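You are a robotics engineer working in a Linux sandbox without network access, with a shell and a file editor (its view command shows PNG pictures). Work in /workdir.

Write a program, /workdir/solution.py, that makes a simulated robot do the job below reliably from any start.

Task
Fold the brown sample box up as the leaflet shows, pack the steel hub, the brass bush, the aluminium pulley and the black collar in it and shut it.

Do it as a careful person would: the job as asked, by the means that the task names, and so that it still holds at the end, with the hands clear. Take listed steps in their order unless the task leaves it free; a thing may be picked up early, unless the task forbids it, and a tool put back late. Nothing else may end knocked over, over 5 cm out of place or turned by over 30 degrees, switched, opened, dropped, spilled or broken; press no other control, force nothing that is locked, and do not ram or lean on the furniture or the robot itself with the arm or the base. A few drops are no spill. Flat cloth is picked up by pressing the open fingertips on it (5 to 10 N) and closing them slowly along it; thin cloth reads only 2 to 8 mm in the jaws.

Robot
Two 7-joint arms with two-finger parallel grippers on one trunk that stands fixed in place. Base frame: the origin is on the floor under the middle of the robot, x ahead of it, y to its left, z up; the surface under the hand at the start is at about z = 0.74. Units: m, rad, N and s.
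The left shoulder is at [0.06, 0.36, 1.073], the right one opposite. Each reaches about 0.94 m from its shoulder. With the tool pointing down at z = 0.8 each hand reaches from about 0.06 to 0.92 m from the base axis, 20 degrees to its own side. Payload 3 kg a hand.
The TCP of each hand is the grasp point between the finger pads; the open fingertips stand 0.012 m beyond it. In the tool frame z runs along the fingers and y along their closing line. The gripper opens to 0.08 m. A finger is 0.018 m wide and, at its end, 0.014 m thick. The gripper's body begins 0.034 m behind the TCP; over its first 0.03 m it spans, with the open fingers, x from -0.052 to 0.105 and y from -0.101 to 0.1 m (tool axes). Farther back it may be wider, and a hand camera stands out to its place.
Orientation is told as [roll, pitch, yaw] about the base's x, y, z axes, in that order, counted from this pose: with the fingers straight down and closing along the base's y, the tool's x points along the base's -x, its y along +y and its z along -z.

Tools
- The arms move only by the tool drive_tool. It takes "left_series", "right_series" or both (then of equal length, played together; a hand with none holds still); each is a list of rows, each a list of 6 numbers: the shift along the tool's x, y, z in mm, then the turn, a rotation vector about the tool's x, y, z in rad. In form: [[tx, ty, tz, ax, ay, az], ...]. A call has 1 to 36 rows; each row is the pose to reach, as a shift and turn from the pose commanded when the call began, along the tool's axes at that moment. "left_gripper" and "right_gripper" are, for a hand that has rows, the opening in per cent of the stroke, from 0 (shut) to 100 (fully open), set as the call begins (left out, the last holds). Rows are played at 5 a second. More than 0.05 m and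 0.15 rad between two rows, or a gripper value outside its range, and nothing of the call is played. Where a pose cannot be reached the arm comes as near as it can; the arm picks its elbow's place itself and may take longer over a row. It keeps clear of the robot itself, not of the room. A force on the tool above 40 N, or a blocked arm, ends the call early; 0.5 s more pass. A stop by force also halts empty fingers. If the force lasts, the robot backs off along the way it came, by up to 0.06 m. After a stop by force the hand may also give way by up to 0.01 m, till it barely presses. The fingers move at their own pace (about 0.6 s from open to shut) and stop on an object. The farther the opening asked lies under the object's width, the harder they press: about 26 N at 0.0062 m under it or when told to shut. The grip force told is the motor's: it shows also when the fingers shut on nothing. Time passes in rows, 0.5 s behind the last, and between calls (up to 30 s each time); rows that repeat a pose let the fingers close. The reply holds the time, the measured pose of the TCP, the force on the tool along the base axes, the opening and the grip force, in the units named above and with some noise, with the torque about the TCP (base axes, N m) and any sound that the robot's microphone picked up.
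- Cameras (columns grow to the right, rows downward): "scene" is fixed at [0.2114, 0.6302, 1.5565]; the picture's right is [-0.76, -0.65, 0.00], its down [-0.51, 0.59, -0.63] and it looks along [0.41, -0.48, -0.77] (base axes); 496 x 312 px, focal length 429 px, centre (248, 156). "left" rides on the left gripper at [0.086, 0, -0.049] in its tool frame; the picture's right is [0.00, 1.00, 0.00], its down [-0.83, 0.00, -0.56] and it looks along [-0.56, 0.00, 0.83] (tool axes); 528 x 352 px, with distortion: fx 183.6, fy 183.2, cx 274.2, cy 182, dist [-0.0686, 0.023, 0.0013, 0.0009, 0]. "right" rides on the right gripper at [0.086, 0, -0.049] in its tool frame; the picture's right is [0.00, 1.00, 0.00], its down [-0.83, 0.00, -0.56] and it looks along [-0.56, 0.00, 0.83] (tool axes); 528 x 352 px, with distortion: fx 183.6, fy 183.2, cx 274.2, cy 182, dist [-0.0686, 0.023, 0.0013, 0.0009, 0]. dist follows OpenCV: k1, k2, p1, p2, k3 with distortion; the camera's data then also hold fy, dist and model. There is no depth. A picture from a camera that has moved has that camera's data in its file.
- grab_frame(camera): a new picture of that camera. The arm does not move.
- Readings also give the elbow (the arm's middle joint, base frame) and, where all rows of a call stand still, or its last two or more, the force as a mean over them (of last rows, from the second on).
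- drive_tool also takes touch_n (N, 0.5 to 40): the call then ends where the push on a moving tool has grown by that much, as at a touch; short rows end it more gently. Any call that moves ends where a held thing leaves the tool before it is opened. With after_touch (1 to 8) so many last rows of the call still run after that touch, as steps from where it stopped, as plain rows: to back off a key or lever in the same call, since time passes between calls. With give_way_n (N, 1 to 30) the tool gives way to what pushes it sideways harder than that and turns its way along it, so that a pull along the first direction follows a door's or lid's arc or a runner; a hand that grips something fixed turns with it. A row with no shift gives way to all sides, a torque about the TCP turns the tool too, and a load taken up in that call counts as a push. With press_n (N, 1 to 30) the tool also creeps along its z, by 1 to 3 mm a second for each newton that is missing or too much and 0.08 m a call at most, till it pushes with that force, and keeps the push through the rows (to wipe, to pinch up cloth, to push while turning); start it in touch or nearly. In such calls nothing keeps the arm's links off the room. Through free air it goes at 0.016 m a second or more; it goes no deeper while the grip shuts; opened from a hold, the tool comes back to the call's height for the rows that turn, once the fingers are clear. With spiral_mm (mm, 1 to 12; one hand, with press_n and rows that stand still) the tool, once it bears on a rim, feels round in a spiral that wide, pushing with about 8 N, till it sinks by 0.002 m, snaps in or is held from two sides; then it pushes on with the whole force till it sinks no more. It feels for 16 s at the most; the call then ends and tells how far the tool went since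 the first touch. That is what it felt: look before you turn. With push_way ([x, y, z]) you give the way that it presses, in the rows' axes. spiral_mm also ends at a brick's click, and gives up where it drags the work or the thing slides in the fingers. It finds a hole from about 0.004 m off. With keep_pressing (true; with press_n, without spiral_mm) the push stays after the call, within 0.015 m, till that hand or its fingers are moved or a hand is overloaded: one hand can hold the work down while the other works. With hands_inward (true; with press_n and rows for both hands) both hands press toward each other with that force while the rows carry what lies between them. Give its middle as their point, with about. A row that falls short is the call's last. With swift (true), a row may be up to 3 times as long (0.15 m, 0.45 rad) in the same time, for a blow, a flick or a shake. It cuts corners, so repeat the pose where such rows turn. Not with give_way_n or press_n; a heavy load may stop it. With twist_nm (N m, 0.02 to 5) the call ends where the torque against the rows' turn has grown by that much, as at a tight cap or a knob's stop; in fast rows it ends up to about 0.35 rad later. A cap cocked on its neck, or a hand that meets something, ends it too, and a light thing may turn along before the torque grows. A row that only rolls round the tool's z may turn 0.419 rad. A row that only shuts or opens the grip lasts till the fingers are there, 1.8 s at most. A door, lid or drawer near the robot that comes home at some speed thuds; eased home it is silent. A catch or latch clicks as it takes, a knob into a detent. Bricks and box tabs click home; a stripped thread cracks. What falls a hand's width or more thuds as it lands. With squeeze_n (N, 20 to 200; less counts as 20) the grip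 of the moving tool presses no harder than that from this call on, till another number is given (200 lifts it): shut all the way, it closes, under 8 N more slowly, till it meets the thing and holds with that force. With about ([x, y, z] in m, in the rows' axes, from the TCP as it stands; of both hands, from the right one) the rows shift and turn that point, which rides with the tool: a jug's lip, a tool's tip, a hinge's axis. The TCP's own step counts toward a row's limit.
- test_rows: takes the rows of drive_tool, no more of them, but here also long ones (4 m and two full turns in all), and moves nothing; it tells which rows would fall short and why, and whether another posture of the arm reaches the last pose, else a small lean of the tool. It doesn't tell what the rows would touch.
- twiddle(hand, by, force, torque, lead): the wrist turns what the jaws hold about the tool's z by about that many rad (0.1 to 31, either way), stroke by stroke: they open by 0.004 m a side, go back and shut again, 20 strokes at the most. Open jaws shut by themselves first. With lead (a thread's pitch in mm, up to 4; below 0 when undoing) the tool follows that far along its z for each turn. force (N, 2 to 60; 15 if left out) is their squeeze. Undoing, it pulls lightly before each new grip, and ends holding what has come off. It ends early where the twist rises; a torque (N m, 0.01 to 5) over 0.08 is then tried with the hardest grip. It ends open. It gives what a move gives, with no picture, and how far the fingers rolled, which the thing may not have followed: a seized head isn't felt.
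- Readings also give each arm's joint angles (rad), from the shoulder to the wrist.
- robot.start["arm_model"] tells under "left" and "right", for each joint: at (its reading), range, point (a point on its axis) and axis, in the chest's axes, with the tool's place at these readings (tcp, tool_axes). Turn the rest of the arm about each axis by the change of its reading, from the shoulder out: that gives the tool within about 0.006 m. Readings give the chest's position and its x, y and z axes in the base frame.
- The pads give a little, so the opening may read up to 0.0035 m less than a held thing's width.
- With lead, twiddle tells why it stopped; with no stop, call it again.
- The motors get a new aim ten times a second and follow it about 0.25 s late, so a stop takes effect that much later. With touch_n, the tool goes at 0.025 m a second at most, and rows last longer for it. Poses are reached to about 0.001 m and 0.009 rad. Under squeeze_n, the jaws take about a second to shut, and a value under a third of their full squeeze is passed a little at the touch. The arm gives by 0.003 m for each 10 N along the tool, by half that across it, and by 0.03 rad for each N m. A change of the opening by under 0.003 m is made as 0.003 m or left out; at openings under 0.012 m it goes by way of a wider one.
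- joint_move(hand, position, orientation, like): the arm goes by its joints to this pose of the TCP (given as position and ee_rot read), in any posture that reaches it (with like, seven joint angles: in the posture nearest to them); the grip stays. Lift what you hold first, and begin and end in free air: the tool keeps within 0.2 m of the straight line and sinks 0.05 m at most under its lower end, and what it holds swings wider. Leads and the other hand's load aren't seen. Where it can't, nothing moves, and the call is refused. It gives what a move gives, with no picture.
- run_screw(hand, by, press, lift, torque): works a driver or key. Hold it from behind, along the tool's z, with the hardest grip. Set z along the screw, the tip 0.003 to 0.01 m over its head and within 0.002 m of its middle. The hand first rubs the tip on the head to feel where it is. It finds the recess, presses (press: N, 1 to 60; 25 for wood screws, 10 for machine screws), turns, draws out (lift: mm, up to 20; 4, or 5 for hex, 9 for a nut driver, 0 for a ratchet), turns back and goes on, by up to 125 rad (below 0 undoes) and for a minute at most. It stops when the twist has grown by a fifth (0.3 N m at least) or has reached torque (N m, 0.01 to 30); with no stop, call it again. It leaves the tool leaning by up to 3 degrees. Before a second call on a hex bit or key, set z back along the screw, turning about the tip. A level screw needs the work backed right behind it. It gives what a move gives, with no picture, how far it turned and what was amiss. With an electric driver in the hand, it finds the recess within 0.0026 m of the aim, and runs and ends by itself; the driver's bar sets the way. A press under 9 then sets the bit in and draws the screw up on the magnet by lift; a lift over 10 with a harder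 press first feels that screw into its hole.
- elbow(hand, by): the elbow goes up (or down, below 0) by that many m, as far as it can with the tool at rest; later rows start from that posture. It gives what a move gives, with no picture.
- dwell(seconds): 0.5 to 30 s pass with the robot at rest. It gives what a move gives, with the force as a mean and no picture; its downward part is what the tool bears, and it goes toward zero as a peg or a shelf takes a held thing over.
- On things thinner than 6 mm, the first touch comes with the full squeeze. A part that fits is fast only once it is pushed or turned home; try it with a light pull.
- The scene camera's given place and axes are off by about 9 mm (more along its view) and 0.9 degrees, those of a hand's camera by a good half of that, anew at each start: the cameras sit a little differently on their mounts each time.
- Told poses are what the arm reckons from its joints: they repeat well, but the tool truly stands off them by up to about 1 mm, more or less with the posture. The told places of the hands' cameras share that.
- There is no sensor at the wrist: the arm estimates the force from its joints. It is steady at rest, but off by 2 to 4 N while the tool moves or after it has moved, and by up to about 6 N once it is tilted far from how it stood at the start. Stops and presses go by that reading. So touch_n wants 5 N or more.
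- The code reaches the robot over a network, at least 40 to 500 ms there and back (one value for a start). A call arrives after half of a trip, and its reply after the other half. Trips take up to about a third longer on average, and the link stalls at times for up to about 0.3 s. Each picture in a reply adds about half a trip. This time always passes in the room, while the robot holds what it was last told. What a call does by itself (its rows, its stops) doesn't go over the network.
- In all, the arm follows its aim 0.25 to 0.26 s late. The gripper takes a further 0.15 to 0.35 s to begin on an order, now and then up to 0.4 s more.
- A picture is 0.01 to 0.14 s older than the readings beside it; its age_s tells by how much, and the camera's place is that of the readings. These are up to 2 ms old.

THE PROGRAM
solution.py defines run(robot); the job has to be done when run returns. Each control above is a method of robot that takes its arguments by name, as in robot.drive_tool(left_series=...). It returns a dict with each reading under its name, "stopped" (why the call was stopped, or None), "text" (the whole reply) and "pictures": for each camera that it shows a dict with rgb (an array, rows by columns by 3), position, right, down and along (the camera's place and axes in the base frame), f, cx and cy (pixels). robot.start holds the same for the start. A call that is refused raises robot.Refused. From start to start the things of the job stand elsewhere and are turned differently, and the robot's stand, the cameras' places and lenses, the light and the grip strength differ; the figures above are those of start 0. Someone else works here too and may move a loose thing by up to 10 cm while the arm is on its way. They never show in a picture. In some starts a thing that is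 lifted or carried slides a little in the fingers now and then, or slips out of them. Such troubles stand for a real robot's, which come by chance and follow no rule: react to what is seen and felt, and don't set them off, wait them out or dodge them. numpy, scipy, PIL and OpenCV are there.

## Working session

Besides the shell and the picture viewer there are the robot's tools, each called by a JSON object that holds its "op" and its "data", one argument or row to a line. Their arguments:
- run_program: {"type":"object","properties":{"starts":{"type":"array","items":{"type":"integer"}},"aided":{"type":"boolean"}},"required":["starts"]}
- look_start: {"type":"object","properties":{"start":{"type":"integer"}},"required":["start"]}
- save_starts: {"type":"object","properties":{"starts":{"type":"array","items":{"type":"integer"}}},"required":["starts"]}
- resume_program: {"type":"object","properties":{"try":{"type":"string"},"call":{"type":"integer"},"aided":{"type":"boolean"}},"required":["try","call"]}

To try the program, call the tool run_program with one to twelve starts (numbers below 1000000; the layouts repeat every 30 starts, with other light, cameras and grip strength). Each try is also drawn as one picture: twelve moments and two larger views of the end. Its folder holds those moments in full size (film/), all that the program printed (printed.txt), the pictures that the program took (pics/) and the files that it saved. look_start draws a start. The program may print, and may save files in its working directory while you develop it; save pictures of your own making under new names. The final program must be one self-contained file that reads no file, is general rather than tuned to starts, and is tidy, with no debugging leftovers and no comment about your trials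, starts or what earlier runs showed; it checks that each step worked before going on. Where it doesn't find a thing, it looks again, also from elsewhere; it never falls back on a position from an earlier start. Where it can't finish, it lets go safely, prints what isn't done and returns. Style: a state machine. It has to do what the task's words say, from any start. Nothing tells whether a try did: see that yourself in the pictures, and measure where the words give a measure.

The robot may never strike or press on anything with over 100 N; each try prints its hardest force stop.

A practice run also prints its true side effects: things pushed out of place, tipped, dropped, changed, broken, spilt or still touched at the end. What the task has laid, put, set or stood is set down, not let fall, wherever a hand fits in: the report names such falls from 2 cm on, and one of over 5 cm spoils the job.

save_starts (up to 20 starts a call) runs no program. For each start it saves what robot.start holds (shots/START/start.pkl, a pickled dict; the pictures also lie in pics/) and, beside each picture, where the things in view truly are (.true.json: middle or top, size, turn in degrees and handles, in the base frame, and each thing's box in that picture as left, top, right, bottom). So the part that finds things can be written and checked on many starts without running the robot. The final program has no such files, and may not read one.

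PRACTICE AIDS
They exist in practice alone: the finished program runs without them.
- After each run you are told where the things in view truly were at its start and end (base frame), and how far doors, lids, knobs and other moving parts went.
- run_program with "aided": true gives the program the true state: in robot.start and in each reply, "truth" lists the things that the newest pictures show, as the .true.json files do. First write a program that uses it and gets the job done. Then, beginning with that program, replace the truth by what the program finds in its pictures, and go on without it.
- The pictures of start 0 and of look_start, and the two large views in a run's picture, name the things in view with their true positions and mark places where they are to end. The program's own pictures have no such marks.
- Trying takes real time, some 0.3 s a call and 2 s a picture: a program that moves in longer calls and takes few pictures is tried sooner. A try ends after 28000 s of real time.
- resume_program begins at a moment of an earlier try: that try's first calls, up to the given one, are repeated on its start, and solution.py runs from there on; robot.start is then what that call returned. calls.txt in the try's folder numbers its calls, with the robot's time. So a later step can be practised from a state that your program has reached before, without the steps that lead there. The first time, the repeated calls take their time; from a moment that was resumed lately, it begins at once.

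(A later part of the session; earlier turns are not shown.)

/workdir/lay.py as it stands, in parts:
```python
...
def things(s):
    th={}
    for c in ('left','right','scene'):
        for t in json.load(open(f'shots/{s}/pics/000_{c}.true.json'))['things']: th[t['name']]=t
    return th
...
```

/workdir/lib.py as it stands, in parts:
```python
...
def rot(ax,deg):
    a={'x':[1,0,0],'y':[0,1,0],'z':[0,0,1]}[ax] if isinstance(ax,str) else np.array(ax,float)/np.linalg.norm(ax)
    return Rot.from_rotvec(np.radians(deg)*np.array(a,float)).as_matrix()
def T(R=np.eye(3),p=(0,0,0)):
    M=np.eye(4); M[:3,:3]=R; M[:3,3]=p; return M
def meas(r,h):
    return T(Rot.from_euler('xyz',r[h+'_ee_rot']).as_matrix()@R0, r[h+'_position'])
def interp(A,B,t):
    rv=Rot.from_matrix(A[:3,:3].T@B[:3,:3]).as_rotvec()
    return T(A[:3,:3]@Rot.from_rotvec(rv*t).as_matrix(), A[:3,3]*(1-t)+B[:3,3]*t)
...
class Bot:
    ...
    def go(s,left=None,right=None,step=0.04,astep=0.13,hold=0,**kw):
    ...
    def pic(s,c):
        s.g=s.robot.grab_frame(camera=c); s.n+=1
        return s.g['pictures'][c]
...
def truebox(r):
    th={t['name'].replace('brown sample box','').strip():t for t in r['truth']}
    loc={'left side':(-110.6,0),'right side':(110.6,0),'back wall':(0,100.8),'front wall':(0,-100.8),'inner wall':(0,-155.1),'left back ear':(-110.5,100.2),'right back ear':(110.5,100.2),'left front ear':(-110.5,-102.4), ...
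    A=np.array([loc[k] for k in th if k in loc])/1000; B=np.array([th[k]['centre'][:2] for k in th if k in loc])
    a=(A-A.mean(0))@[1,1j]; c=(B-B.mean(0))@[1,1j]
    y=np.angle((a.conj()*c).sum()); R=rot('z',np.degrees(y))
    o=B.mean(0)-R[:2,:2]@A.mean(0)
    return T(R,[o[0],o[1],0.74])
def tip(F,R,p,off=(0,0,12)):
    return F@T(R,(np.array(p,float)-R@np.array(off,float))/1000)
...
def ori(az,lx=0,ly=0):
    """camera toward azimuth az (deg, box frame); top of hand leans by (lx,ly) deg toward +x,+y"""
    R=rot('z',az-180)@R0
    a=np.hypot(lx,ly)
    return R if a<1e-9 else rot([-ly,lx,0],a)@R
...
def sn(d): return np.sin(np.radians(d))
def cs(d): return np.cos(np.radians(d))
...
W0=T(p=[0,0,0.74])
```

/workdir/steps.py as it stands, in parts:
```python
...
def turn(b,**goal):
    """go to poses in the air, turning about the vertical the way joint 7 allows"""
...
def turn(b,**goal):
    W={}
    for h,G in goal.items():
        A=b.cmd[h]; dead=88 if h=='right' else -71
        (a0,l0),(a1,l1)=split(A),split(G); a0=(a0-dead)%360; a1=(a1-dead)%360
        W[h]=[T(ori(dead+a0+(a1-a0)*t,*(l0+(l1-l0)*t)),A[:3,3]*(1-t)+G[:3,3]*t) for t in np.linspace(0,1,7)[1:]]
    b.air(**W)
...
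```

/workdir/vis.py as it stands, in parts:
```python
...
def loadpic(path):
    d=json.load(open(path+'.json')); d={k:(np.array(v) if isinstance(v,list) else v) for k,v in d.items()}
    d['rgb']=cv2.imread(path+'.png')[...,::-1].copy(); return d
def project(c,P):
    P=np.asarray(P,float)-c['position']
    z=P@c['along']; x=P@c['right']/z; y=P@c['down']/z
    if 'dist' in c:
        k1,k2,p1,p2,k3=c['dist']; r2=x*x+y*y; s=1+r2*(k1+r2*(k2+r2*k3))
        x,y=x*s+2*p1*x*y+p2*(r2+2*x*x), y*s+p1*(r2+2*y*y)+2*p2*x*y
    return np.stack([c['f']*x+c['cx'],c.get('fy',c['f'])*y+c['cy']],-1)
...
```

```bash
cd /workdir
cat v/lay.py lay.py 2>/dev/null | head -60; cat vis.py; cat kin.py
```

```text
import json,glob,numpy as np,cv2
from vis import *
def things(s):
    th={}
    for c in ('left','right','scene'):
        for t in json.load(open(f'shots/{s}/pics/000_{c}.true.json'))['things']: th[t['name']]=t
    return th
if __name__=='__main__':
    names=set()
    tiles=[]
    for s in range(30):
        th=things(s); names|=set(th)
        im=np.zeros((300,225,3),np.uint8)
        xs=np.arange(0.15,1.05,0.004); ys=np.arange(0.75,-0.45,-0.004)
        X,Y=np.meshgrid(xs,ys); P=np.stack([X,Y,0*X+0.74],-1)
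        best=np.full(X.shape,9.)
        for c in ('right','left'):
            p=loadpic(f'shots/{s}/pics/000_{c}'); uv=project(p,P).astype(np.float32)
            d=P-p['position']; z=d@p['along']; r=np.hypot(d@p['right'],d@p['down'])/z
            ok=(z>0.05)&(r<1.75)&(uv[...,0]>0)&(uv[...,0]<527)&(uv[...,1]>0)&(uv[...,1]<351)
            sc=np.abs(d[...,1]); ok&=sc<best
            im[ok]=cv2.remap(p['rgb'],uv[...,0],uv[...,1],cv2.INTER_LINEAR)[ok]; best[ok]=sc[ok]
        im=im[...,::-1].copy()
        for x in (0.3,0.5,0.7): cv2.line(im,(int((x-.15)/.004),0),(int((x-.15)/.004),299),(0,255,255),1)
        cv2.line(im,(0,187),(224,187),(0,255,255),1)
        cv2.putText(im,str(s),(2,14),0,0.5,(255,255,255),2); tiles.append(im)
    print(names)
    for k in range(2):
        cv2.imwrite(f'v/lay{k}.png',np.vstack([np.hstack(tiles[k*15+r*5:k*15+r*5+5]) for r in range(3)]))
import numpy as np, cv2, json, pickle
def loadpic(path):
    d=json.load(open(path+'.json')); d={k:(np.array(v) if isinstance(v,list) else v) for k,v in d.items()}
    d['rgb']=cv2.imread(path+'.png')[...,::-1].copy(); return d
def project(c,P):
    P=np.asarray(P,float)-c['position']
    z=P@c['along']; x=P@c['right']/z; y=P@c['down']/z
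    if 'dist' in c:
        k1,k2,p1,p2,k3=c['dist']; r2=x*x+y*y; s=1+r2*(k1+r2*(k2+r2*k3))
        x,y=x*s+2*p1*x*y+p2*(r2+2*x*x), y*s+p1*(r2+2*y*y)+2*p2*x*y
    return np.stack([c['f']*x+c['cx'],c.get('fy',c['f'])*y+c['cy']],-1)
def rectify(c,o,yaw,xr,yr,res,z):
    xs=np.arange(xr[0],xr[1],res); ys=np.arange(yr[1],yr[0],-res)
    X,Y=np.meshgrid(xs,ys); a=np.radians(yaw)
    P=np.stack([o[0]+X*np.cos(a)-Y*np.sin(a),o[1]+X*np.sin(a)+Y*np.cos(a),0*X+z],-1)
    uv=project(c,P).astype(np.float32)
    return cv2.remap(c['rgb'],uv[...,0]-0.5,uv[...,1]-0.5,cv2.INTER_CUBIC)
import numpy as np,pickle
from scipy.spatial.transform import Rotation as Rot
AM=pickle.load(open('/workdir/shots/13/start.pkl','rb'))['arm_model']
def fk(h,q,am=AM):
    m=am[h]; R=np.eye(3); t=np.zeros(3); pts=[]; axs=[]
    for p,a,q0,qi in zip(m['point'],m['axis'],m['at'],q):
        p=np.array(p); a=np.array(a)/np.linalg.norm(a)
        pts.append(R@p+t); axs.append(R@a)
        Ri=Rot.from_rotvec(a*(qi-q0)).as_matrix()
        t=R@(p-Ri@p)+t; R=R@Ri
    return np.array(pts)+[0,0,1.073],np.array(axs),R@m['tcp']+t+[0,0,1.073],R@np.array(m['tool_axes']).T
def segd(a,b,c,d):
    s=np.linspace(0,1,41)[:,None]; P=a+(b-a)*s; Q=c+(d-c)*s
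    D=np.linalg.norm(P[:,None]-Q[None],axis=-1); i=np.unravel_index(D.argmin(),D.shape); return D.min(),i[0]/40,i[1]/40
def segs(h,q):
    p,a,t,R=fk(h,q)
    return {'fore':(p[3],p[4]),'wr':(p[4],p[6]),'fl':(p[6]-R[:,2]*0.05,t-R[:,2]*0.1)}
```

View /workdir/v/lay0.png

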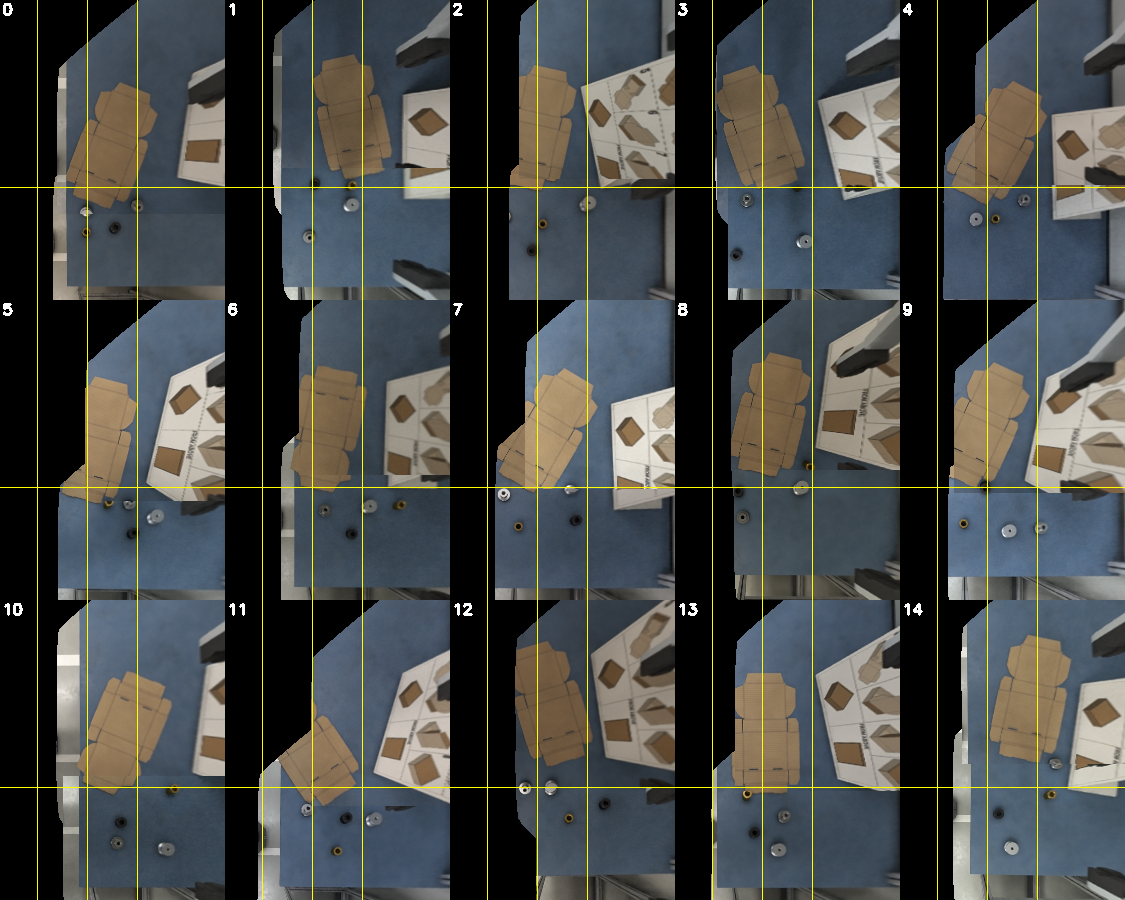

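View /workdir/v/lay1.png

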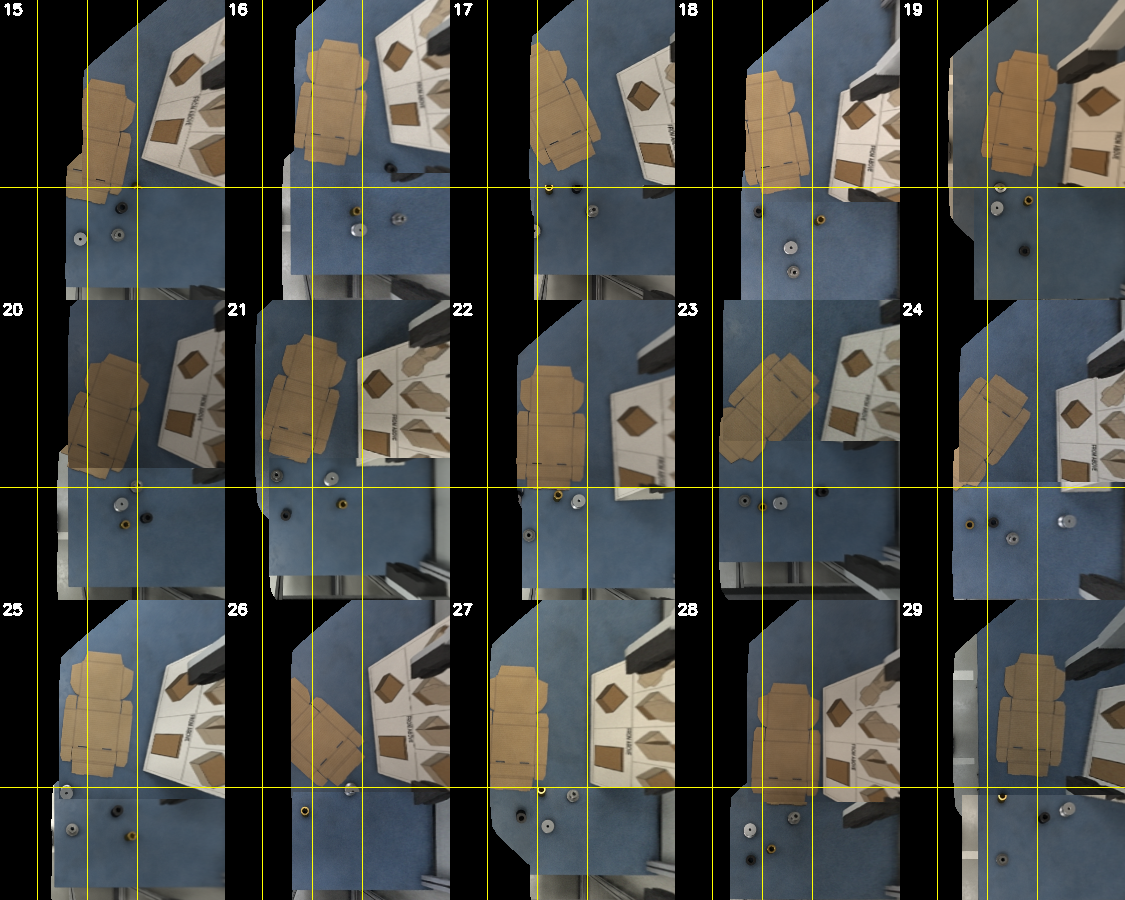

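```bash
cd /workdir && python - <<'E'
import sys; sys.path.insert(0,'v')
from lay import things
import pickle,numpy as np
names=set()
for s in range(30):
    th=things(s); names|=set(th); st=pickle.load(open(f'shots/{s}/start.pkl','rb'))
    b=th['brown sample box']
    print(s,b['centre'],round(b['yaw']),'chest',st['chest position'],'L',np.round(st['left_position'],2),np.round(st['left_ee_rot'],2),'R',np.round(st['right_position'],2),'scene',np.round(st['pictures']['scene']['position'],2))
print([n for n in names if 'sample' not in n]); print(st.keys()); print(th['brown sample box'])
E
```

```text
0 [0.58, 0.112, 0.741] -21 chest [0.0001, 0.0, 1.073] L [0.54 0.13 1.04] [0. 0. 0.] R [ 0.53 -0.34  1.07] scene [0.21 0.63 1.56]
1 [0.664, 0.223, 0.741] 13 chest [0.0, 0.0, 1.0732] L [0.5  0.28 1.03] [0. 0. 0.] R [ 0.52 -0.12  0.98] scene [-0.02  0.79  1.77]
2 [0.477, 0.178, 0.741] -12 chest [0.0, -0.0, 1.073] L [0.59 0.32 1.07] [-0.  0.  0.] R [ 0.54 -0.25  1.  ] scene [0.05 0.75 1.38]
3 [0.502, 0.18, 0.741] 19 chest [-0.0001, -0.0002, 1.073] L [0.47 0.25 1.02] [0. 0. 0.] R [ 0.51 -0.24  0.98] scene [-0.1   0.87  1.8 ]
4 [0.51, 0.124, 0.741] -28 chest [0.0001, -0.0001, 1.0731] L [0.6  0.25 0.99] [0. 0. 0.] R [ 0.49 -0.23  1.08] scene [ 0.19 -0.01  2.11]
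5 [0.514, 0.131, 0.741] -15 chest [0.0002, -0.0001, 1.0731] L [0.64 0.2  0.99] [0. 0. 0.] R [ 0.53 -0.3   1.01] scene [0.19 1.07 1.52]
6 [0.568, 0.298, 0.741] 168 chest [0.0002, -0.0001, 1.0731] L [0.61 0.29 1.08] [0. 0. 0.] R [ 0.53 -0.19  1.04] scene [0.3  0.75 1.41]
7 [0.508, 0.172, 0.741] -31 chest [0.0001, 0.0, 1.0729] L [0.61 0.22 1.06] [0. 0. 0.] R [ 0.5  -0.23  1.08] scene [0.02 1.07 1.53]
8 [0.515, 0.23, 0.741] -14 chest [-0.0, 0.0, 1.0729] L [0.52 0.27 0.98] [0. 0. 0.] R [ 0.54 -0.13  0.99] scene [0.24 0.74 1.59]
9 [0.452, 0.194, 0.741] -25 chest [0.0, -0.0, 1.0729] L [0.51 0.19 0.97] [0. 0. 0.] R [ 0.5  -0.23  1.  ] scene [0.18 1.45 1.89]
10 [0.658, 0.276, 0.741] 157 chest [-0.0, -0.0001, 1.0731] L [0.54 0.27 1.06] [0. 0. 0.] R [ 0.56 -0.17  1.02] scene [0.62 0.7  1.57]
11 [0.512, 0.12, 0.741] 34 chest [-0.0, -0.0, 1.073] L [0.66 0.15 1.06] [0. 0. 0.] R [ 0.44 -0.3   1.05] scene [0.26 0.72 1.5 ]
12 [0.564, 0.275, 0.741] 16 chest [0.0002, -0.0001, 1.0731] L [0.57 0.25 1.04] [0. 0. 0.] R [ 0.65 -0.25  1.  ] scene [0.12 0.8  1.44]
13 [0.508, 0.151, 0.741] 0 chest [-0.0001, -0.0001, 1.0728] L [0.55 0.23 1.05] [0. 0. 0.] R [ 0.45 -0.26  1.02] scene [0.16 0.71 1.42]
14 [0.656, 0.299, 0.741] -12 chest [0.0, 0.0, 1.073] L [0.55 0.31 1.03] [-0.   -0.    0.01] R [ 0.52 -0.12  1.03] scene [0.2  0.89 1.36]
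15 [0.517, 0.114, 0.741] -11 chest [0.0001, -0.0, 1.073] L [0.62 0.19 0.97] [0. 0. 0.] R [ 0.56 -0.2   0.98] scene [0.34 0.86 1.37]
16 [0.568, 0.276, 0.741] -8 chest [0.0, -0.0002, 1.0731] L [0.59 0.3  1.03] [0. 0. 0.] R [ 0.53 -0.18  0.98] scene [0.04 0.64 1.48]
17 [0.581, 0.267, 0.741] 25 chest [0.0, 0.0001, 1.0729] L [0.63 0.26 1.04] [ 0. -0. -0.] R [ 0.63 -0.24  0.98] scene [-0.19  0.94  1.57]
18 [0.547, 0.159, 0.741] 11 chest [0.0, -0.0, 1.073] L [0.58 0.18 0.99] [0. 0. 0.] R [ 0.57 -0.29  1.05] scene [0.07 0.64 1.44]
19 [0.628, 0.237, 0.741] -10 chest [-0.0001, 0.0, 1.073] L [0.5  0.21 1.  ] [-0.  0.  0.] R [ 0.61 -0.21  1.03] scene [0.1  1.44 1.8 ]
20 [0.547, 0.227, 0.741] -19 chest [0.0002, 0.0002, 1.073] L [0.59 0.36 1.06] [ 0. -0.  0.] R [ 0.54 -0.2   1.04] scene [0.27 0.88 1.4 ]
21 [0.443, 0.296, 0.741] -15 chest [-0.0001, 0.0001, 1.073] L [0.44 0.32 1.07] [-0.  0.  0.] R [ 0.48 -0.08  1.01] scene [-0.08  1.2   1.53]
22 [0.548, 0.173, 0.741] -3 chest [0.0002, 0.0001, 1.0731] L [0.56 0.24 0.98] [0. 0. 0.] R [ 0.59 -0.23  1.  ] scene [-0.21  1.37  1.68]
23 [0.538, 0.367, 0.741] 136 chest [-0.0003, -0.0001, 1.0731] L [0.51 0.43 1.08] [0. 0. 0.] R [ 0.48 -0.06  1.03] scene [ 0.01 -0.19  1.5 ]
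24 [0.494, 0.268, 0.741] 144 chest [0.0001, -0.0001, 1.073] L [0.55 0.21 1.04] [0. 0. 0.] R [ 0.51 -0.16  1.  ] scene [-0.01  0.66  1.4 ]
25 [0.536, 0.231, 0.741] -6 chest [0.0003, 0.0, 1.073] L [0.54 0.18 1.03] [0. 0. 0.] R [ 0.5  -0.27  0.97] scene [0.16 0.78 1.42]
26 [0.523, 0.187, 0.741] 47 chest [-0.0001, -0.0, 1.0731] L [0.57 0.23 1.01] [0. 0. 0.] R [ 0.57 -0.26  1.02] scene [0.15 0.1  2.12]
27 [0.406, 0.178, 0.741] -3 chest [-0.0, 0.0, 1.0728] L [0.47 0.22 1.05] [0. 0. 0.] R [ 0.62 -0.22  0.98] scene [0.07 0.75 1.36]
28 [0.593, 0.115, 0.741] -2 chest [-0.0001, 0.0002, 1.0731] L [0.6  0.23 1.05] [0. 0. 0.] R [ 0.52 -0.34  0.99] scene [0.35 0.72 1.47]
29 [0.675, 0.224, 0.741] -5 chest [-0.0, 0.0001, 1.073] L [0.51 0.24 0.99] [0. 0. 0.] R [ 0.56 -0.29  1.07] scene [-0.14  1.35  1.73]
['aluminium pulley', 'black collar', 'steel hub', 'brass bush', 'leaflet']
dict_keys(['stopped', 'text', 'clock', 'left_position', 'left_ee_rot', 'left_contact_force', 'left_ft_torque', 'left_width', 'left_finger_force', 'left_joint angles', 'left_elbow', 'right_position', 'right_ee_rot', 'right_contact_force', 'right_ft_torque', 'right_width', 'right_finger_force', 'right_joint angles', 'right_elbow', 'chest position', 'chest axes', 'pictures', 'arm_model'])
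{'name': 'brown sample box', 'centre': [0.675, 0.224, 0.741], 'size': [0.173, 0.153, 0.003], 'yaw': -5.0, 'tilt': 0, 'foot_top_z': [0.74, 0.743], 'box': [184, 156, 242, 189]}
```

```bash
cd /workdir && python - <<'E'
import sys; sys.path.insert(0,'v')
from lay import things
from vis import *
import numpy as np,cv2
def blue(im):
    f=im.astype(np.float32)+8; return (f[...,2]/f[...,0]>1.15)
for s in range(30):
    th=things(s); l=th.get('leaflet')
    xs=np.arange(0.1,1.3,0.002); ys=np.arange(-0.6,0.8,0.002); X,Y=np.meshgrid(xs,ys); P=np.stack([X,Y,0*X+0.74],-1); o=''
    for c in ('scene','left','right'):
        p=loadpic(f'shots/{s}/pics/000_{c}'); uv=project(p,P).astype(np.float32); H,W=p['rgb'].shape[:2]
        d=P-p['position']; z=d@p['along']; r=np.hypot(d@p['right'],d@p['down'])/z
        ok=(z>0.05)&(r<1.75)&(uv[...,0]>2)&(uv[...,0]<W-3)&(uv[...,1]>2)&(uv[...,1]<H-3)
        m=(blue(cv2.remap(cv2.GaussianBlur(p['rgb'],(0,0),1),uv[...,0],uv[...,1],cv2.INTER_LINEAR))&ok).astype(np.uint8)
        m=cv2.morphologyEx(m,cv2.MORPH_OPEN,np.ones((9,9)))>0
        if m.any(): o+=f" {c[0]}: x{np.percentile(X[m],0.2):.2f}..{np.percentile(X[m],99.5):.2f} y{np.percentile(Y[m],0.2):.2f}"
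    print(s,th['brown sample box']['centre'][:2],l and (l['centre'],l['yaw']),o)
print(l)
E
```

```text
0 [0.58, 0.112] None  s: x0.42..1.10 y-0.34 l: x0.42..1.11 y-0.38 r: x0.42..1.12 y-0.39
1 [0.664, 0.223] None  s: x0.35..1.07 y-0.40 l: x0.38..1.06 y-0.37 r: x0.38..1.09 y-0.40
2 [0.477, 0.178] ([0.8, 0.218, 0.873], -79.0)  s: x0.26..0.96 y-0.42 l: x0.43..0.98 y-0.44 r: x0.39..0.99 y-0.46
3 [0.502, 0.18] None  s: x0.30..1.01 y-0.32 l: x0.32..1.02 y-0.40 r: x0.36..1.05 y-0.41
4 [0.51, 0.124] ([0.852, 0.084, 0.873], -88.0)  s: x0.27..0.97 y-0.44 l: x0.45..0.98 y-0.44 r: x0.33..0.98 y-0.45
5 [0.514, 0.131] ([0.869, 0.213, 0.873], -103.0)  s: x0.35..1.07 y-0.39 l: x0.50..1.09 y-0.42 r: x0.38..1.09 y-0.41
6 [0.568, 0.298] ([0.891, 0.212, 0.873], -91.0)  s: x0.43..1.14 y-0.38 l: x0.45..1.11 y-0.38 r: x0.43..1.14 y-0.40
7 [0.508, 0.172] ([0.893, 0.126, 0.873], -88.0)  s: x0.31..1.03 y-0.38 l: x0.46..1.04 y-0.41 r: x0.33..1.03 y-0.40
8 [0.515, 0.23] None  s: x0.33..1.02 y-0.31 l: x0.38..1.00 y-0.32 r: x0.39..1.03 y-0.35
9 [0.452, 0.194] None  s: x0.30..1.02 y-0.41 l: x0.37..1.01 y-0.34 r: x0.34..1.03 y-0.35
10 [0.658, 0.276] None  s: x0.48..1.16 y-0.34 l: x0.47..1.17 y-0.42 r: x0.47..1.18 y-0.40
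11 [0.512, 0.12] ([0.9, 0.237, 0.873], -107.0)  s: x0.37..1.10 y-0.43 l: x0.50..1.06 y-0.38 r: x0.37..1.07 y-0.40
12 [0.564, 0.275] None  s: x0.35..1.04 y-0.30 l: x0.42..1.04 y-0.31 r: x0.50..1.07 y-0.35
13 [0.508, 0.151] None  s: x0.31..1.00 y-0.37 l: x0.40..1.03 y-0.40 r: x0.32..1.04 y-0.40
14 [0.656, 0.299] None  s: x0.42..1.16 y-0.34 l: x0.42..1.13 y-0.35 r: x0.43..1.15 y-0.35
15 [0.517, 0.114] ([0.857, 0.298, 0.873], -106.0)  s: x0.37..1.07 y-0.39 l: x0.49..1.09 y-0.41 r: x0.41..1.11 y-0.40
16 [0.568, 0.276] None  s: x0.40..1.11 y-0.34 l: x0.43..1.11 y-0.33 r: x0.41..1.13 y-0.35
17 [0.581, 0.267] None  s: x0.41..1.15 y-0.40 l: x0.47..1.13 y-0.35 r: x0.49..1.13 y-0.35
18 [0.547, 0.159] None  s: x0.32..1.03 y-0.50 l: x0.44..1.00 y-0.45 r: x0.41..1.03 y-0.50
19 [0.628, 0.237] None  s: x0.36..1.05 y-0.42 l: x0.50..0.94 y-0.36 r: x0.45..1.07 y-0.44
20 [0.547, 0.227] ([0.91, 0.365, 0.873], -101.0)  s: x0.42..1.12 y-0.37 l: x0.43..1.13 y-0.42 r: x0.42..1.14 y-0.40
21 [0.443, 0.296] None  s: x0.26..0.97 y-0.37 l: x0.27..0.97 y-0.33 r: x0.33..0.97 y-0.35
22 [0.548, 0.173] None  s: x0.35..1.08 y-0.37 l: x0.42..1.08 y-0.40 r: x0.44..1.09 y-0.40
23 [0.538, 0.367] None  s: x0.30..1.00 y-0.30 l: x0.35..1.04 y-0.33 r: x0.33..1.03 y-0.30
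24 [0.494, 0.268] None  s: x0.32..1.06 y-0.46 l: x0.39..1.02 y-0.45 r: x0.36..1.04 y-0.44
25 [0.536, 0.231] None  s: x0.36..1.08 y-0.38 l: x0.39..1.07 y-0.40 r: x0.37..1.07 y-0.40
26 [0.523, 0.187] ([0.835, 0.281, 0.873], -85.0)  s: x0.26..0.97 y-0.38 l: x0.42..0.97 y-0.39 r: x0.42..0.98 y-0.41
27 [0.406, 0.178] None  s: x0.28..1.04 y-0.41 l: x0.32..0.97 y-0.35 r: x0.47..0.98 y-0.35
28 [0.593, 0.115] ([0.836, 0.197, 0.873], -90.0)  s: x0.33..1.04 y-0.41 l: x0.44..1.02 y-0.45 r: x0.37..1.03 y-0.44
29 [0.675, 0.224] None  s: x0.47..1.21 y-0.44 l: x0.46..1.15 y-0.42 r: x0.46..1.16 y-0.45
None
```

```bash
cd /workdir && python - <<'E'
import sys; sys.path.insert(0,'v')
from lay import things
import collections
S=collections.defaultdict(set)
for s in range(30):
    for n,t in things(s).items(): S[n].add(tuple(t.get('size',())))
for n in S: print(n[13:] if 'sample' in n else n,S[n])
E
cat > solution.py <<'E'
import sys; sys.path.insert(0,'/workdir')
from steps import *
def run(robot):
    b=Bot(robot); rec=[]
    def shot(h):
        p=b.pic(h); rec.append(dict(h=h,pic=p,tool=meas(b.r,h),truth=b.g['truth']))
    turn(b,left=tip(W0,ori(180),[410,260,450]),right=tip(W0,ori(180),[410,-200,450]))
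    shot('left'); shot('right')
    tr0=rec[0]['truth']; F=truebox(dict(truth=tr0)); c=(F@[0,.06,0,1])[:2]*1000
    for az,z in ((180,200),(90,170),(0,200),(250,170)):
        p=c+np.array([cs(az),sn(az)])*30; p[0]=min(p[0],600)
        turn(b,left=tip(W0,ori(az),[*p,z])); b.r=robot.dwell(seconds=0.5); shot('left')
    pickle.dump(rec,open('rec.pkl','wb'))
    def state():
        b.r=robot.dwell(seconds=0.5); return truebox(b.r)
    yaw=lambda F: np.degrees(np.arctan2(F[1,0],F[0,0]))
    F=state()
    if abs(yaw(F))<90: return
    for dy,depth,step,y in ((0,2,0.01,-100),(-30,2,0.01,-100),(-30,6,0.01,-100),(-30,6,0.003,-100),(-30,4,0.03,-100),(-30,4,0.01,-155)):
        P=lambda F,z: tip(F,ori(90),[0,y,z])
        turn(b,left=P(F,60)); b.pic('left'); F=state()
        G=T(rot('z',yaw(F)+dy),[0.46,0.33,0.74])@T(p=[0,-.06,0])
        b.go(left=[P(F,20),P(F,7)],left_gripper=100,step=0.01); b.go(left=P(F,3-depth),step=0.0006); f=b.r['left_contact_force']; tq=b.r['left_ft_torque']
        C=T(p=[0,.06,0]); Ci=np.linalg.inv(C)
        b.go(left=[P(interp(F@C,G@C,t)@Ci,3-depth) for t in np.linspace(0,1,9)[1:]],step=step); f2=b.r['left_contact_force']
        b.go(left=[P(G,7),P(G,60)],step=0.01); H=state(); e=np.linalg.inv(G@T(p=[0,y/1000,0]))@H@T(p=[0,y/1000,0])
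        print(dy,depth,step,y,np.round(f),np.round(tq,2),np.round(f2),'err',np.round(e[:2,3]*1000,1),round(yaw(e),1)); F=H
E
```

```text
box {(0.173, 0.153, 0.003)}
steel hub {(0.048, 0.048, 0.02)}
box inside {(0.146, 0.116)}
brass bush {(0.032, 0.032, 0.021)}
aluminium pulley {(0.048, 0.048, 0.02)}
black collar {(0.04, 0.04, 0.017)}
box left side {()}
box back wall {()}
box front wall {()}
box left back ear {()}
box left front ear {()}
box wall top {()}
box right side {()}
box inner wall {()}
box right back ear {()}
box right front ear {()}
box left lid wing {()}
box lid {()}
box lid flap {()}
box right lid wing {()}
leaflet {(0.42, 0.193, 0.265)}
```

{"op": "run_program", "data": {
  "starts": [23,10,2],
  "aided": true
}}

```text
start 23: the program ran to its end; ended at 114 s after 64 calls; force stops 0; side effects: none; picture: runs/078_start23/film.png
truly, at the start (base frame, m): brown sample box middle [0.538, 0.367, 0.741], turned 136.0 degrees; steel hub middle [0.425, -0.051, 0.75], turned -98.0 degrees; brown sample box inside top [0.537, 0.366, 0.743], turned 136.0 degrees; brass bush middle [0.492, -0.075, 0.75], turned -26.0 degrees; aluminium pulley middle [0.563, -0.062, 0.75], turned 84.0 degrees; black collar middle [0.729, -0.018, 0.748], turned -111.0 degrees; brown sample box right side middle [0.458, 0.444, 0.741], turned to 0.0 degrees (shut 90.0, open 0.0); brown sample box right front ear middle [0.529, 0.518, 0.741], turned to -0.0 degrees (shut 90.0, open 0.0); brown sample box front wall middle [0.608, 0.44, 0.741], turned to -0.0 degrees (shut 90.0, open 0.0); brown sample box left lid wing middle [0.473, 0.154, 0.741], turned to 0.0 degrees (shut 90.0, open 0.0); brown sample box wall top middle [0.627, 0.46, 0.741], turned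 to -0.0 degrees (shut 90.0, open 0.0); brown sample box right back ear middle [0.389, 0.371, 0.741], turned to 0.0 degrees (shut 90.0, open 0.0); brown sample box inner wall middle [0.645, 0.479, 0.741], turned to 0.0 degrees (shut 90.0, open 0.0); brown sample box back wall middle [0.468, 0.294, 0.741], turned to -0.0 degrees (shut 90.0, open 0.0); brown sample box left side middle [0.618, 0.291, 0.741], turned to 0.0 degrees (shut 90.0, open 0.0); brown sample box lid flap middle [0.34, 0.16, 0.741], turned to 0.0 degrees (shut 90.0, open 0.0)
truly, at the end (base frame, m): brown sample box middle [0.495, 0.277, 0.742], turned 63.0 degrees; steel hub middle [0.425, -0.051, 0.75], turned -98.0 degrees; brown sample box inside top [0.493, 0.277, 0.743], turned 63.0 degrees; brass bush middle [0.492, -0.075, 0.75], turned -26.0 degrees; aluminium pulley middle [0.563, -0.062, 0.75], turned 84.0 degrees; black collar middle [0.729, -0.018, 0.748], turned -111.0 degrees; brown sample box inner wall middle [0.633, 0.206, 0.742], turned to 0.1 degrees (shut 90.0, open 0.0); brown sample box wall top middle [0.609, 0.218, 0.742], turned to -0.0 degrees (shut 90.0, open 0.0); brown sample box front wall middle [0.585, 0.231, 0.742], turned to 0.0 degrees (shut 90.0, open 0.0); brown sample box left front ear middle [0.536, 0.132, 0.742], turned to 0.1 degrees (shut 90.0, open 0.0); brown sample box right front ear middle [0.636, 0.329, 0.742], turned to 0.1 degrees (shut 90.0, open 0.0); brown sample box left side middle [0.445, 0.178, 0.742], turned to 0.0 degrees (shut 90.0, open 0.0); brown sample box right side middle [0.545, 0.375, 0.742], turned to 0.0 degrees (shut 90.0, open 0.0); brown sample box back wall middle [0.405, 0.322, 0.742], turned to 0.0 degrees (shut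 90.0, open 0.0); brown sample box left back ear middle [0.355, 0.224, 0.742], turned to 0.0 degrees (shut 90.0, open 0.0); brown sample box right back ear middle [0.456, 0.42, 0.742], turned to 0.0 degrees (shut 90.0, open 0.0)
truly, parts that move: brown sample box right side turns from 90 (shut) to 0 (open) degrees: 0 at the start, 0 to 0 on the way, 0 at the end; brown sample box right front ear turns from 90 (shut) to 0 (open) degrees: -0 at the start, -0 to 0.1 on the way, 0.1 at the end; brown sample box front wall turns from 90 (shut) to 0 (open) degrees: -0 at the start, -0 to -0 on the way, 0 at the end; brown sample box left lid wing turns from 90 (shut) to 0 (open) degrees: 0 at the start, 0 to 0 on the way, 0 at the end; brown sample box wall top turns from 90 (shut) to 0 (open) degrees: -0 at the start, -0.1 to 0.3 on the way, -0 at the end; brown sample box right back ear turns from 90 (shut) to 0 (open) degrees: 0 at the start, 0 to 0 on the way, 0 at the end; brown sample box inner wall turns from 90 (shut) to 0 (open) degrees: 0 at the start, 0 to 0.1 on the way, 0.1 at the end; brown sample box back wall turns from 90 (shut) to 0 (open) degrees: -0 at the start, -0 to -0 on the way, 0 at the end
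0 2 0.01 -100 [-1. -0.  5.] [ 0.   -0.07  0.14] [ 2. -0.  4.] err [-11.2  -7.9] 1.9
-30 2 0.01 -100 [-1. -2.  5.] [ 0.31 -0.06  0.15] [-2.  0.  8.] err [33.5  0.3] 20.5
-30 6 0.01 -100 [-6. -2. 15.] [0.33 0.09 0.15] [-1.  2. 12.] err [17.7 -0.6] 15.6
-30 6 0.003 -100 [-6. -0. 14.] [ 0.11 -0.06  0.1 ] [-1.  3. 11.] err [10.5 -1.5] 8.1
-30 4 0.03 -100 [-3. -1. 10.] [ 0.18 -0.02  0.  ] [1. 4. 8.] err [21.5  2.5] 16.9
-30 4 0.01 -155 [-3. -0. 10.] [0.03 0.04 0.17] [2. 3. 8.] err [19.6  3.2] 13.9

start 10: the program ran to its end; ended at 111 s after 64 calls; force stops 0; side effects: none; picture: runs/078_start10/film.png
truly, at the start (base frame, m): brown sample box middle [0.658, 0.276, 0.741], turned 157.0 degrees; steel hub middle [0.614, -0.221, 0.75], turned 62.0 degrees; brown sample box inside top [0.658, 0.275, 0.743], turned 157.0 degrees; brass bush middle [0.824, -0.016, 0.75], turned 143.0 degrees; aluminium pulley middle [0.8, -0.243, 0.75], turned 126.0 degrees; black collar middle [0.628, -0.142, 0.748], turned -124.0 degrees; brown sample box right back ear middle [0.518, 0.226, 0.741], turned to 0.0 degrees (shut 90.0, open 0.0); brown sample box right side middle [0.556, 0.319, 0.741], turned to 0.0 degrees (shut 90.0, open 0.0); brown sample box lid flap middle [0.548, 0.011, 0.741], turned to 0.0 degrees (shut 90.0, open 0.0); brown sample box back wall middle [0.62, 0.183, 0.741], turned to -0.0 degrees (shut 90.0, open 0.0); brown sample box right lid wing middle [0.489, 0.131, 0.741], turned to 0.0 degrees (shut 90.0, open 0.0); brown sample box right front ear middle [0.596, 0.413, 0.741], turned to -0.0 degrees (shut 90.0, open 0.0); brown sample box lid middle [0.583, 0.095, 0.741], turned to 0.0 degrees (shut 90.0, open 0.0); brown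 sample box front wall middle [0.697, 0.369, 0.741], turned to -0.0 degrees (shut 90.0, open 0.0); brown sample box left lid wing middle [0.674, 0.054, 0.741], turned to 0.0 degrees (shut 90.0, open 0.0); brown sample box wall top middle [0.708, 0.395, 0.741], turned to -0.0 degrees (shut 90.0, open 0.0)
truly, at the end (base frame, m): brown sample box middle [0.522, 0.315, 0.742], turned 102.0 degrees; steel hub middle [0.614, -0.221, 0.75], turned 62.0 degrees; brown sample box inside top [0.521, 0.314, 0.743], turned 102.0 degrees; brass bush middle [0.824, -0.016, 0.75], turned 143.0 degrees; aluminium pulley middle [0.8, -0.243, 0.75], turned 126.0 degrees; black collar middle [0.628, -0.142, 0.748], turned -124.0 degrees; brown sample box inner wall middle [0.674, 0.346, 0.742], turned to 0.0 degrees (shut 90.0, open 0.0); brown sample box wall top middle [0.648, 0.341, 0.742], turned to -0.0 degrees (shut 90.0, open 0.0); brown sample box front wall middle [0.621, 0.335, 0.742], turned to -0.1 degrees (shut 90.0, open 0.0); brown sample box left front ear middle [0.645, 0.227, 0.742], turned to 0.1 degrees (shut 90.0, open 0.0); brown sample box right front ear middle [0.6, 0.444, 0.742], turned to 0.1 degrees (shut 90.0, open 0.0); brown sample box left side middle [0.545, 0.206, 0.742], turned to 0.0 degrees (shut 90.0, open 0.0); brown sample box right side middle [0.5, 0.423, 0.742], turned to 0.0 degrees (shut 90.0, open 0.0); brown sample box back wall middle [0.424, 0.294, 0.741], turned to -1.6 degrees (shut 90.0, open 0.0); brown sample box left back ear middle [0.446, 0.186, 0.742], turned to 0.0 degrees (shut 90.0, open 0.0); brown sample box right back ear middle [0.402, 0.403, 0.741], turned to -0.0 degrees (shut 90.0, open 0.0)
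truly, parts that move: brown sample box right back ear turns from 90 (shut) to 0 (open) degrees: 0 at the start, 0 to 0 on the way, -0 at the end; brown sample box right side turns from 90 (shut) to 0 (open) degrees: 0 at the start, 0 to 0 on the way, 0 at the end; brown sample box lid flap turns from 90 (shut) to 0 (open) degrees: 0 at the start, 0 to 0 on the way, 0 at the end; brown sample box back wall turns from 90 (shut) to 0 (open) degrees: -0 at the start, -1.6 to -0 on the way, -1.6 at the end; brown sample box right lid wing turns from 90 (shut) to 0 (open) degrees: 0 at the start, 0 to 0 on the way, 0 at the end; brown sample box right front ear turns from 90 (shut) to 0 (open) degrees: -0 at the start, -0 to 0.1 on the way, 0.1 at the end; brown sample box lid turns from 90 (shut) to 0 (open) degrees: 0 at the start, 0 to 0 on the way, 0 at the end; brown sample box front wall turns from 90 (shut) to 0 (open) degrees: -0 at the start, -0.1 to -0 on the way, -0.1 at the end
0 2 0.01 -100 [-1. -1.  4.] [ 0.17  0.06 -0.13] [ 2. -2.  6.] err [-75.8  -3.7] 11.1
-30 2 0.01 -100 [-1. -1.  5.] [ 0.21 -0.02 -0.19] [2. 0. 4.] err [ -6.  -14.2] 26.0
-30 6 0.01 -100 [-4. -2. 14.] [0.25 0.17 0.12] [ 2.  1. 12.] err [  2.5 -10.3] 18.6
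-30 6 0.003 -100 [-6. -1. 14.] [0.07 0.11 0.06] [-0.  3. 12.] err [ 6.6 -2.6] 9.0
-30 4 0.03 -100 [-4. -2. 10.] [ 0.24  0.02 -0.03] [1. 2. 8.] err [18.1  2.1] 17.5
-30 4 0.01 -155 [-3. -0. 10.] [0.16 0.05 0.02] [-1.  2.  8.] err [17.7  1.1] 12.1

start 2: the program ran to its end; ended at 31 s after 16 calls; force stops 0; side effects: none; picture: runs/078_start2/film.png
truly, at the start (base frame, m): brown sample box middle [0.477, 0.178, 0.741], turned -12.0 degrees; steel hub middle [0.376, -0.114, 0.75], turned 135.0 degrees; brown sample box inside top [0.478, 0.18, 0.743], turned -12.0 degrees; brass bush middle [0.52, -0.146, 0.75], turned 39.0 degrees; aluminium pulley middle [0.689, -0.07, 0.75], turned 175.0 degrees; black collar middle [0.48, -0.245, 0.748], turned 100.0 degrees; brown sample box right lid wing middle [0.618, 0.352, 0.741], turned to 0.0 degrees (shut 90.0, open 0.0); leaflet middle [0.8, 0.218, 0.873], turned -79.0 degrees; brown sample box right back ear middle [0.607, 0.253, 0.741], turned to 0.0 degrees (shut 90.0, open 0.0); brown sample box lid middle [0.519, 0.37, 0.741], turned to 0.0 degrees (shut 90.0, open 0.0); brown sample box back wall middle [0.499, 0.277, 0.741], turned to -0.0 degrees (shut 90.0, open 0.0); brown sample box lid flap middle [0.539, 0.459, 0.741], turned to 0.0 degrees (shut 90.0, open 0.0); brown sample box right side middle [0.586, 0.155, 0.741], turned to 0.0 degrees (shut 90.0, open 0.0); brown sample box left lid wing middle [0.422, 0.394, 0.741], turned to 0.0 degrees (shut 90.0, open 0.0); brown sample box left back ear middle [0.391, 0.3, 0.741], turned to 0.0 degrees (shut 90.0, open 0.0); brown sample box inner wall middle [0.444, 0.027, 0.741], turned to 0.0 degrees (shut 90.0, open 0.0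)
truly, at the end (base frame, m): brown sample box middle [0.477, 0.178, 0.741], turned -12.0 degrees; steel hub middle [0.376, -0.114, 0.75], turned 135.0 degrees; brown sample box inside top [0.478, 0.18, 0.743], turned -12.0 degrees; brass bush middle [0.52, -0.146, 0.75], turned 39.0 degrees; aluminium pulley middle [0.689, -0.07, 0.75], turned 175.0 degrees; black collar middle [0.48, -0.245, 0.748], turned 100.0 degrees; brown sample box back wall middle [0.499, 0.277, 0.741], turned to -0.0 degrees (shut 90.0, open 0.0); brown sample box left side middle [0.369, 0.202, 0.741], turned to 0.0 degrees (shut 90.0, open 0.0); brown sample box left back ear middle [0.391, 0.3, 0.741], turned to 0.0 degrees (shut 90.0, open 0.0); brown sample box front wall middle [0.456, 0.08, 0.741], turned to -0.0 degrees (shut 90.0, open 0.0); brown sample box right side middle [0.586, 0.155, 0.741], turned to 0.0 degrees (shut 90.0, open 0.0); brown sample box right back ear middle [0.607, 0.253, 0.741], turned to 0.0 degrees (shut 90.0, open 0.0); brown sample box wall top middle [0.45, 0.053, 0.741], turned to -0.0 degrees (shut 90.0, open 0.0); brown sample box left front ear middle [0.348, 0.102, 0.741], turned to -0.0 degrees (shut 90.0, open 0.0); brown sample box lid middle [0.519, 0.37, 0.741], turned to 0.0 degrees (shut 90.0, open 0.0); brown sample box right front ear middle [0.564, 0.055, 0.741], turned to -0.0 degrees (shut 90.0, open 0.0)
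truly, parts that move: brown sample box right lid wing turns from 90 (shut) to 0 (open) degrees: 0 at the start, 0 to 0 on the way, 0 at the end; brown sample box right back ear turns from 90 (shut) to 0 (open) degrees: 0 at the start, 0 to 0 on the way, 0 at the end; brown sample box lid turns from 90 (shut) to 0 (open) degrees: 0 at the start, 0 to 0 on the way, 0 at the end; brown sample box back wall turns from 90 (shut) to 0 (open) degrees: -0 at the start, -0 to -0 on the way, -0 at the end; brown sample box lid flap turns from 90 (shut) to 0 (open) degrees: 0 at the start, 0 to 0 on the way, 0 at the end; brown sample box right side turns from 90 (shut) to 0 (open) degrees: 0 at the start, 0 to 0 on the way, 0 at the end; brown sample box left lid wing turns from 90 (shut) to 0 (open) degrees: 0 at the start, 0 to 0 on the way, 0 at the end; brown sample box left back ear turns from 90 (shut) to 0 (open) degrees: 0 at the start, 0 to 0 on the way, 0 at the end
```

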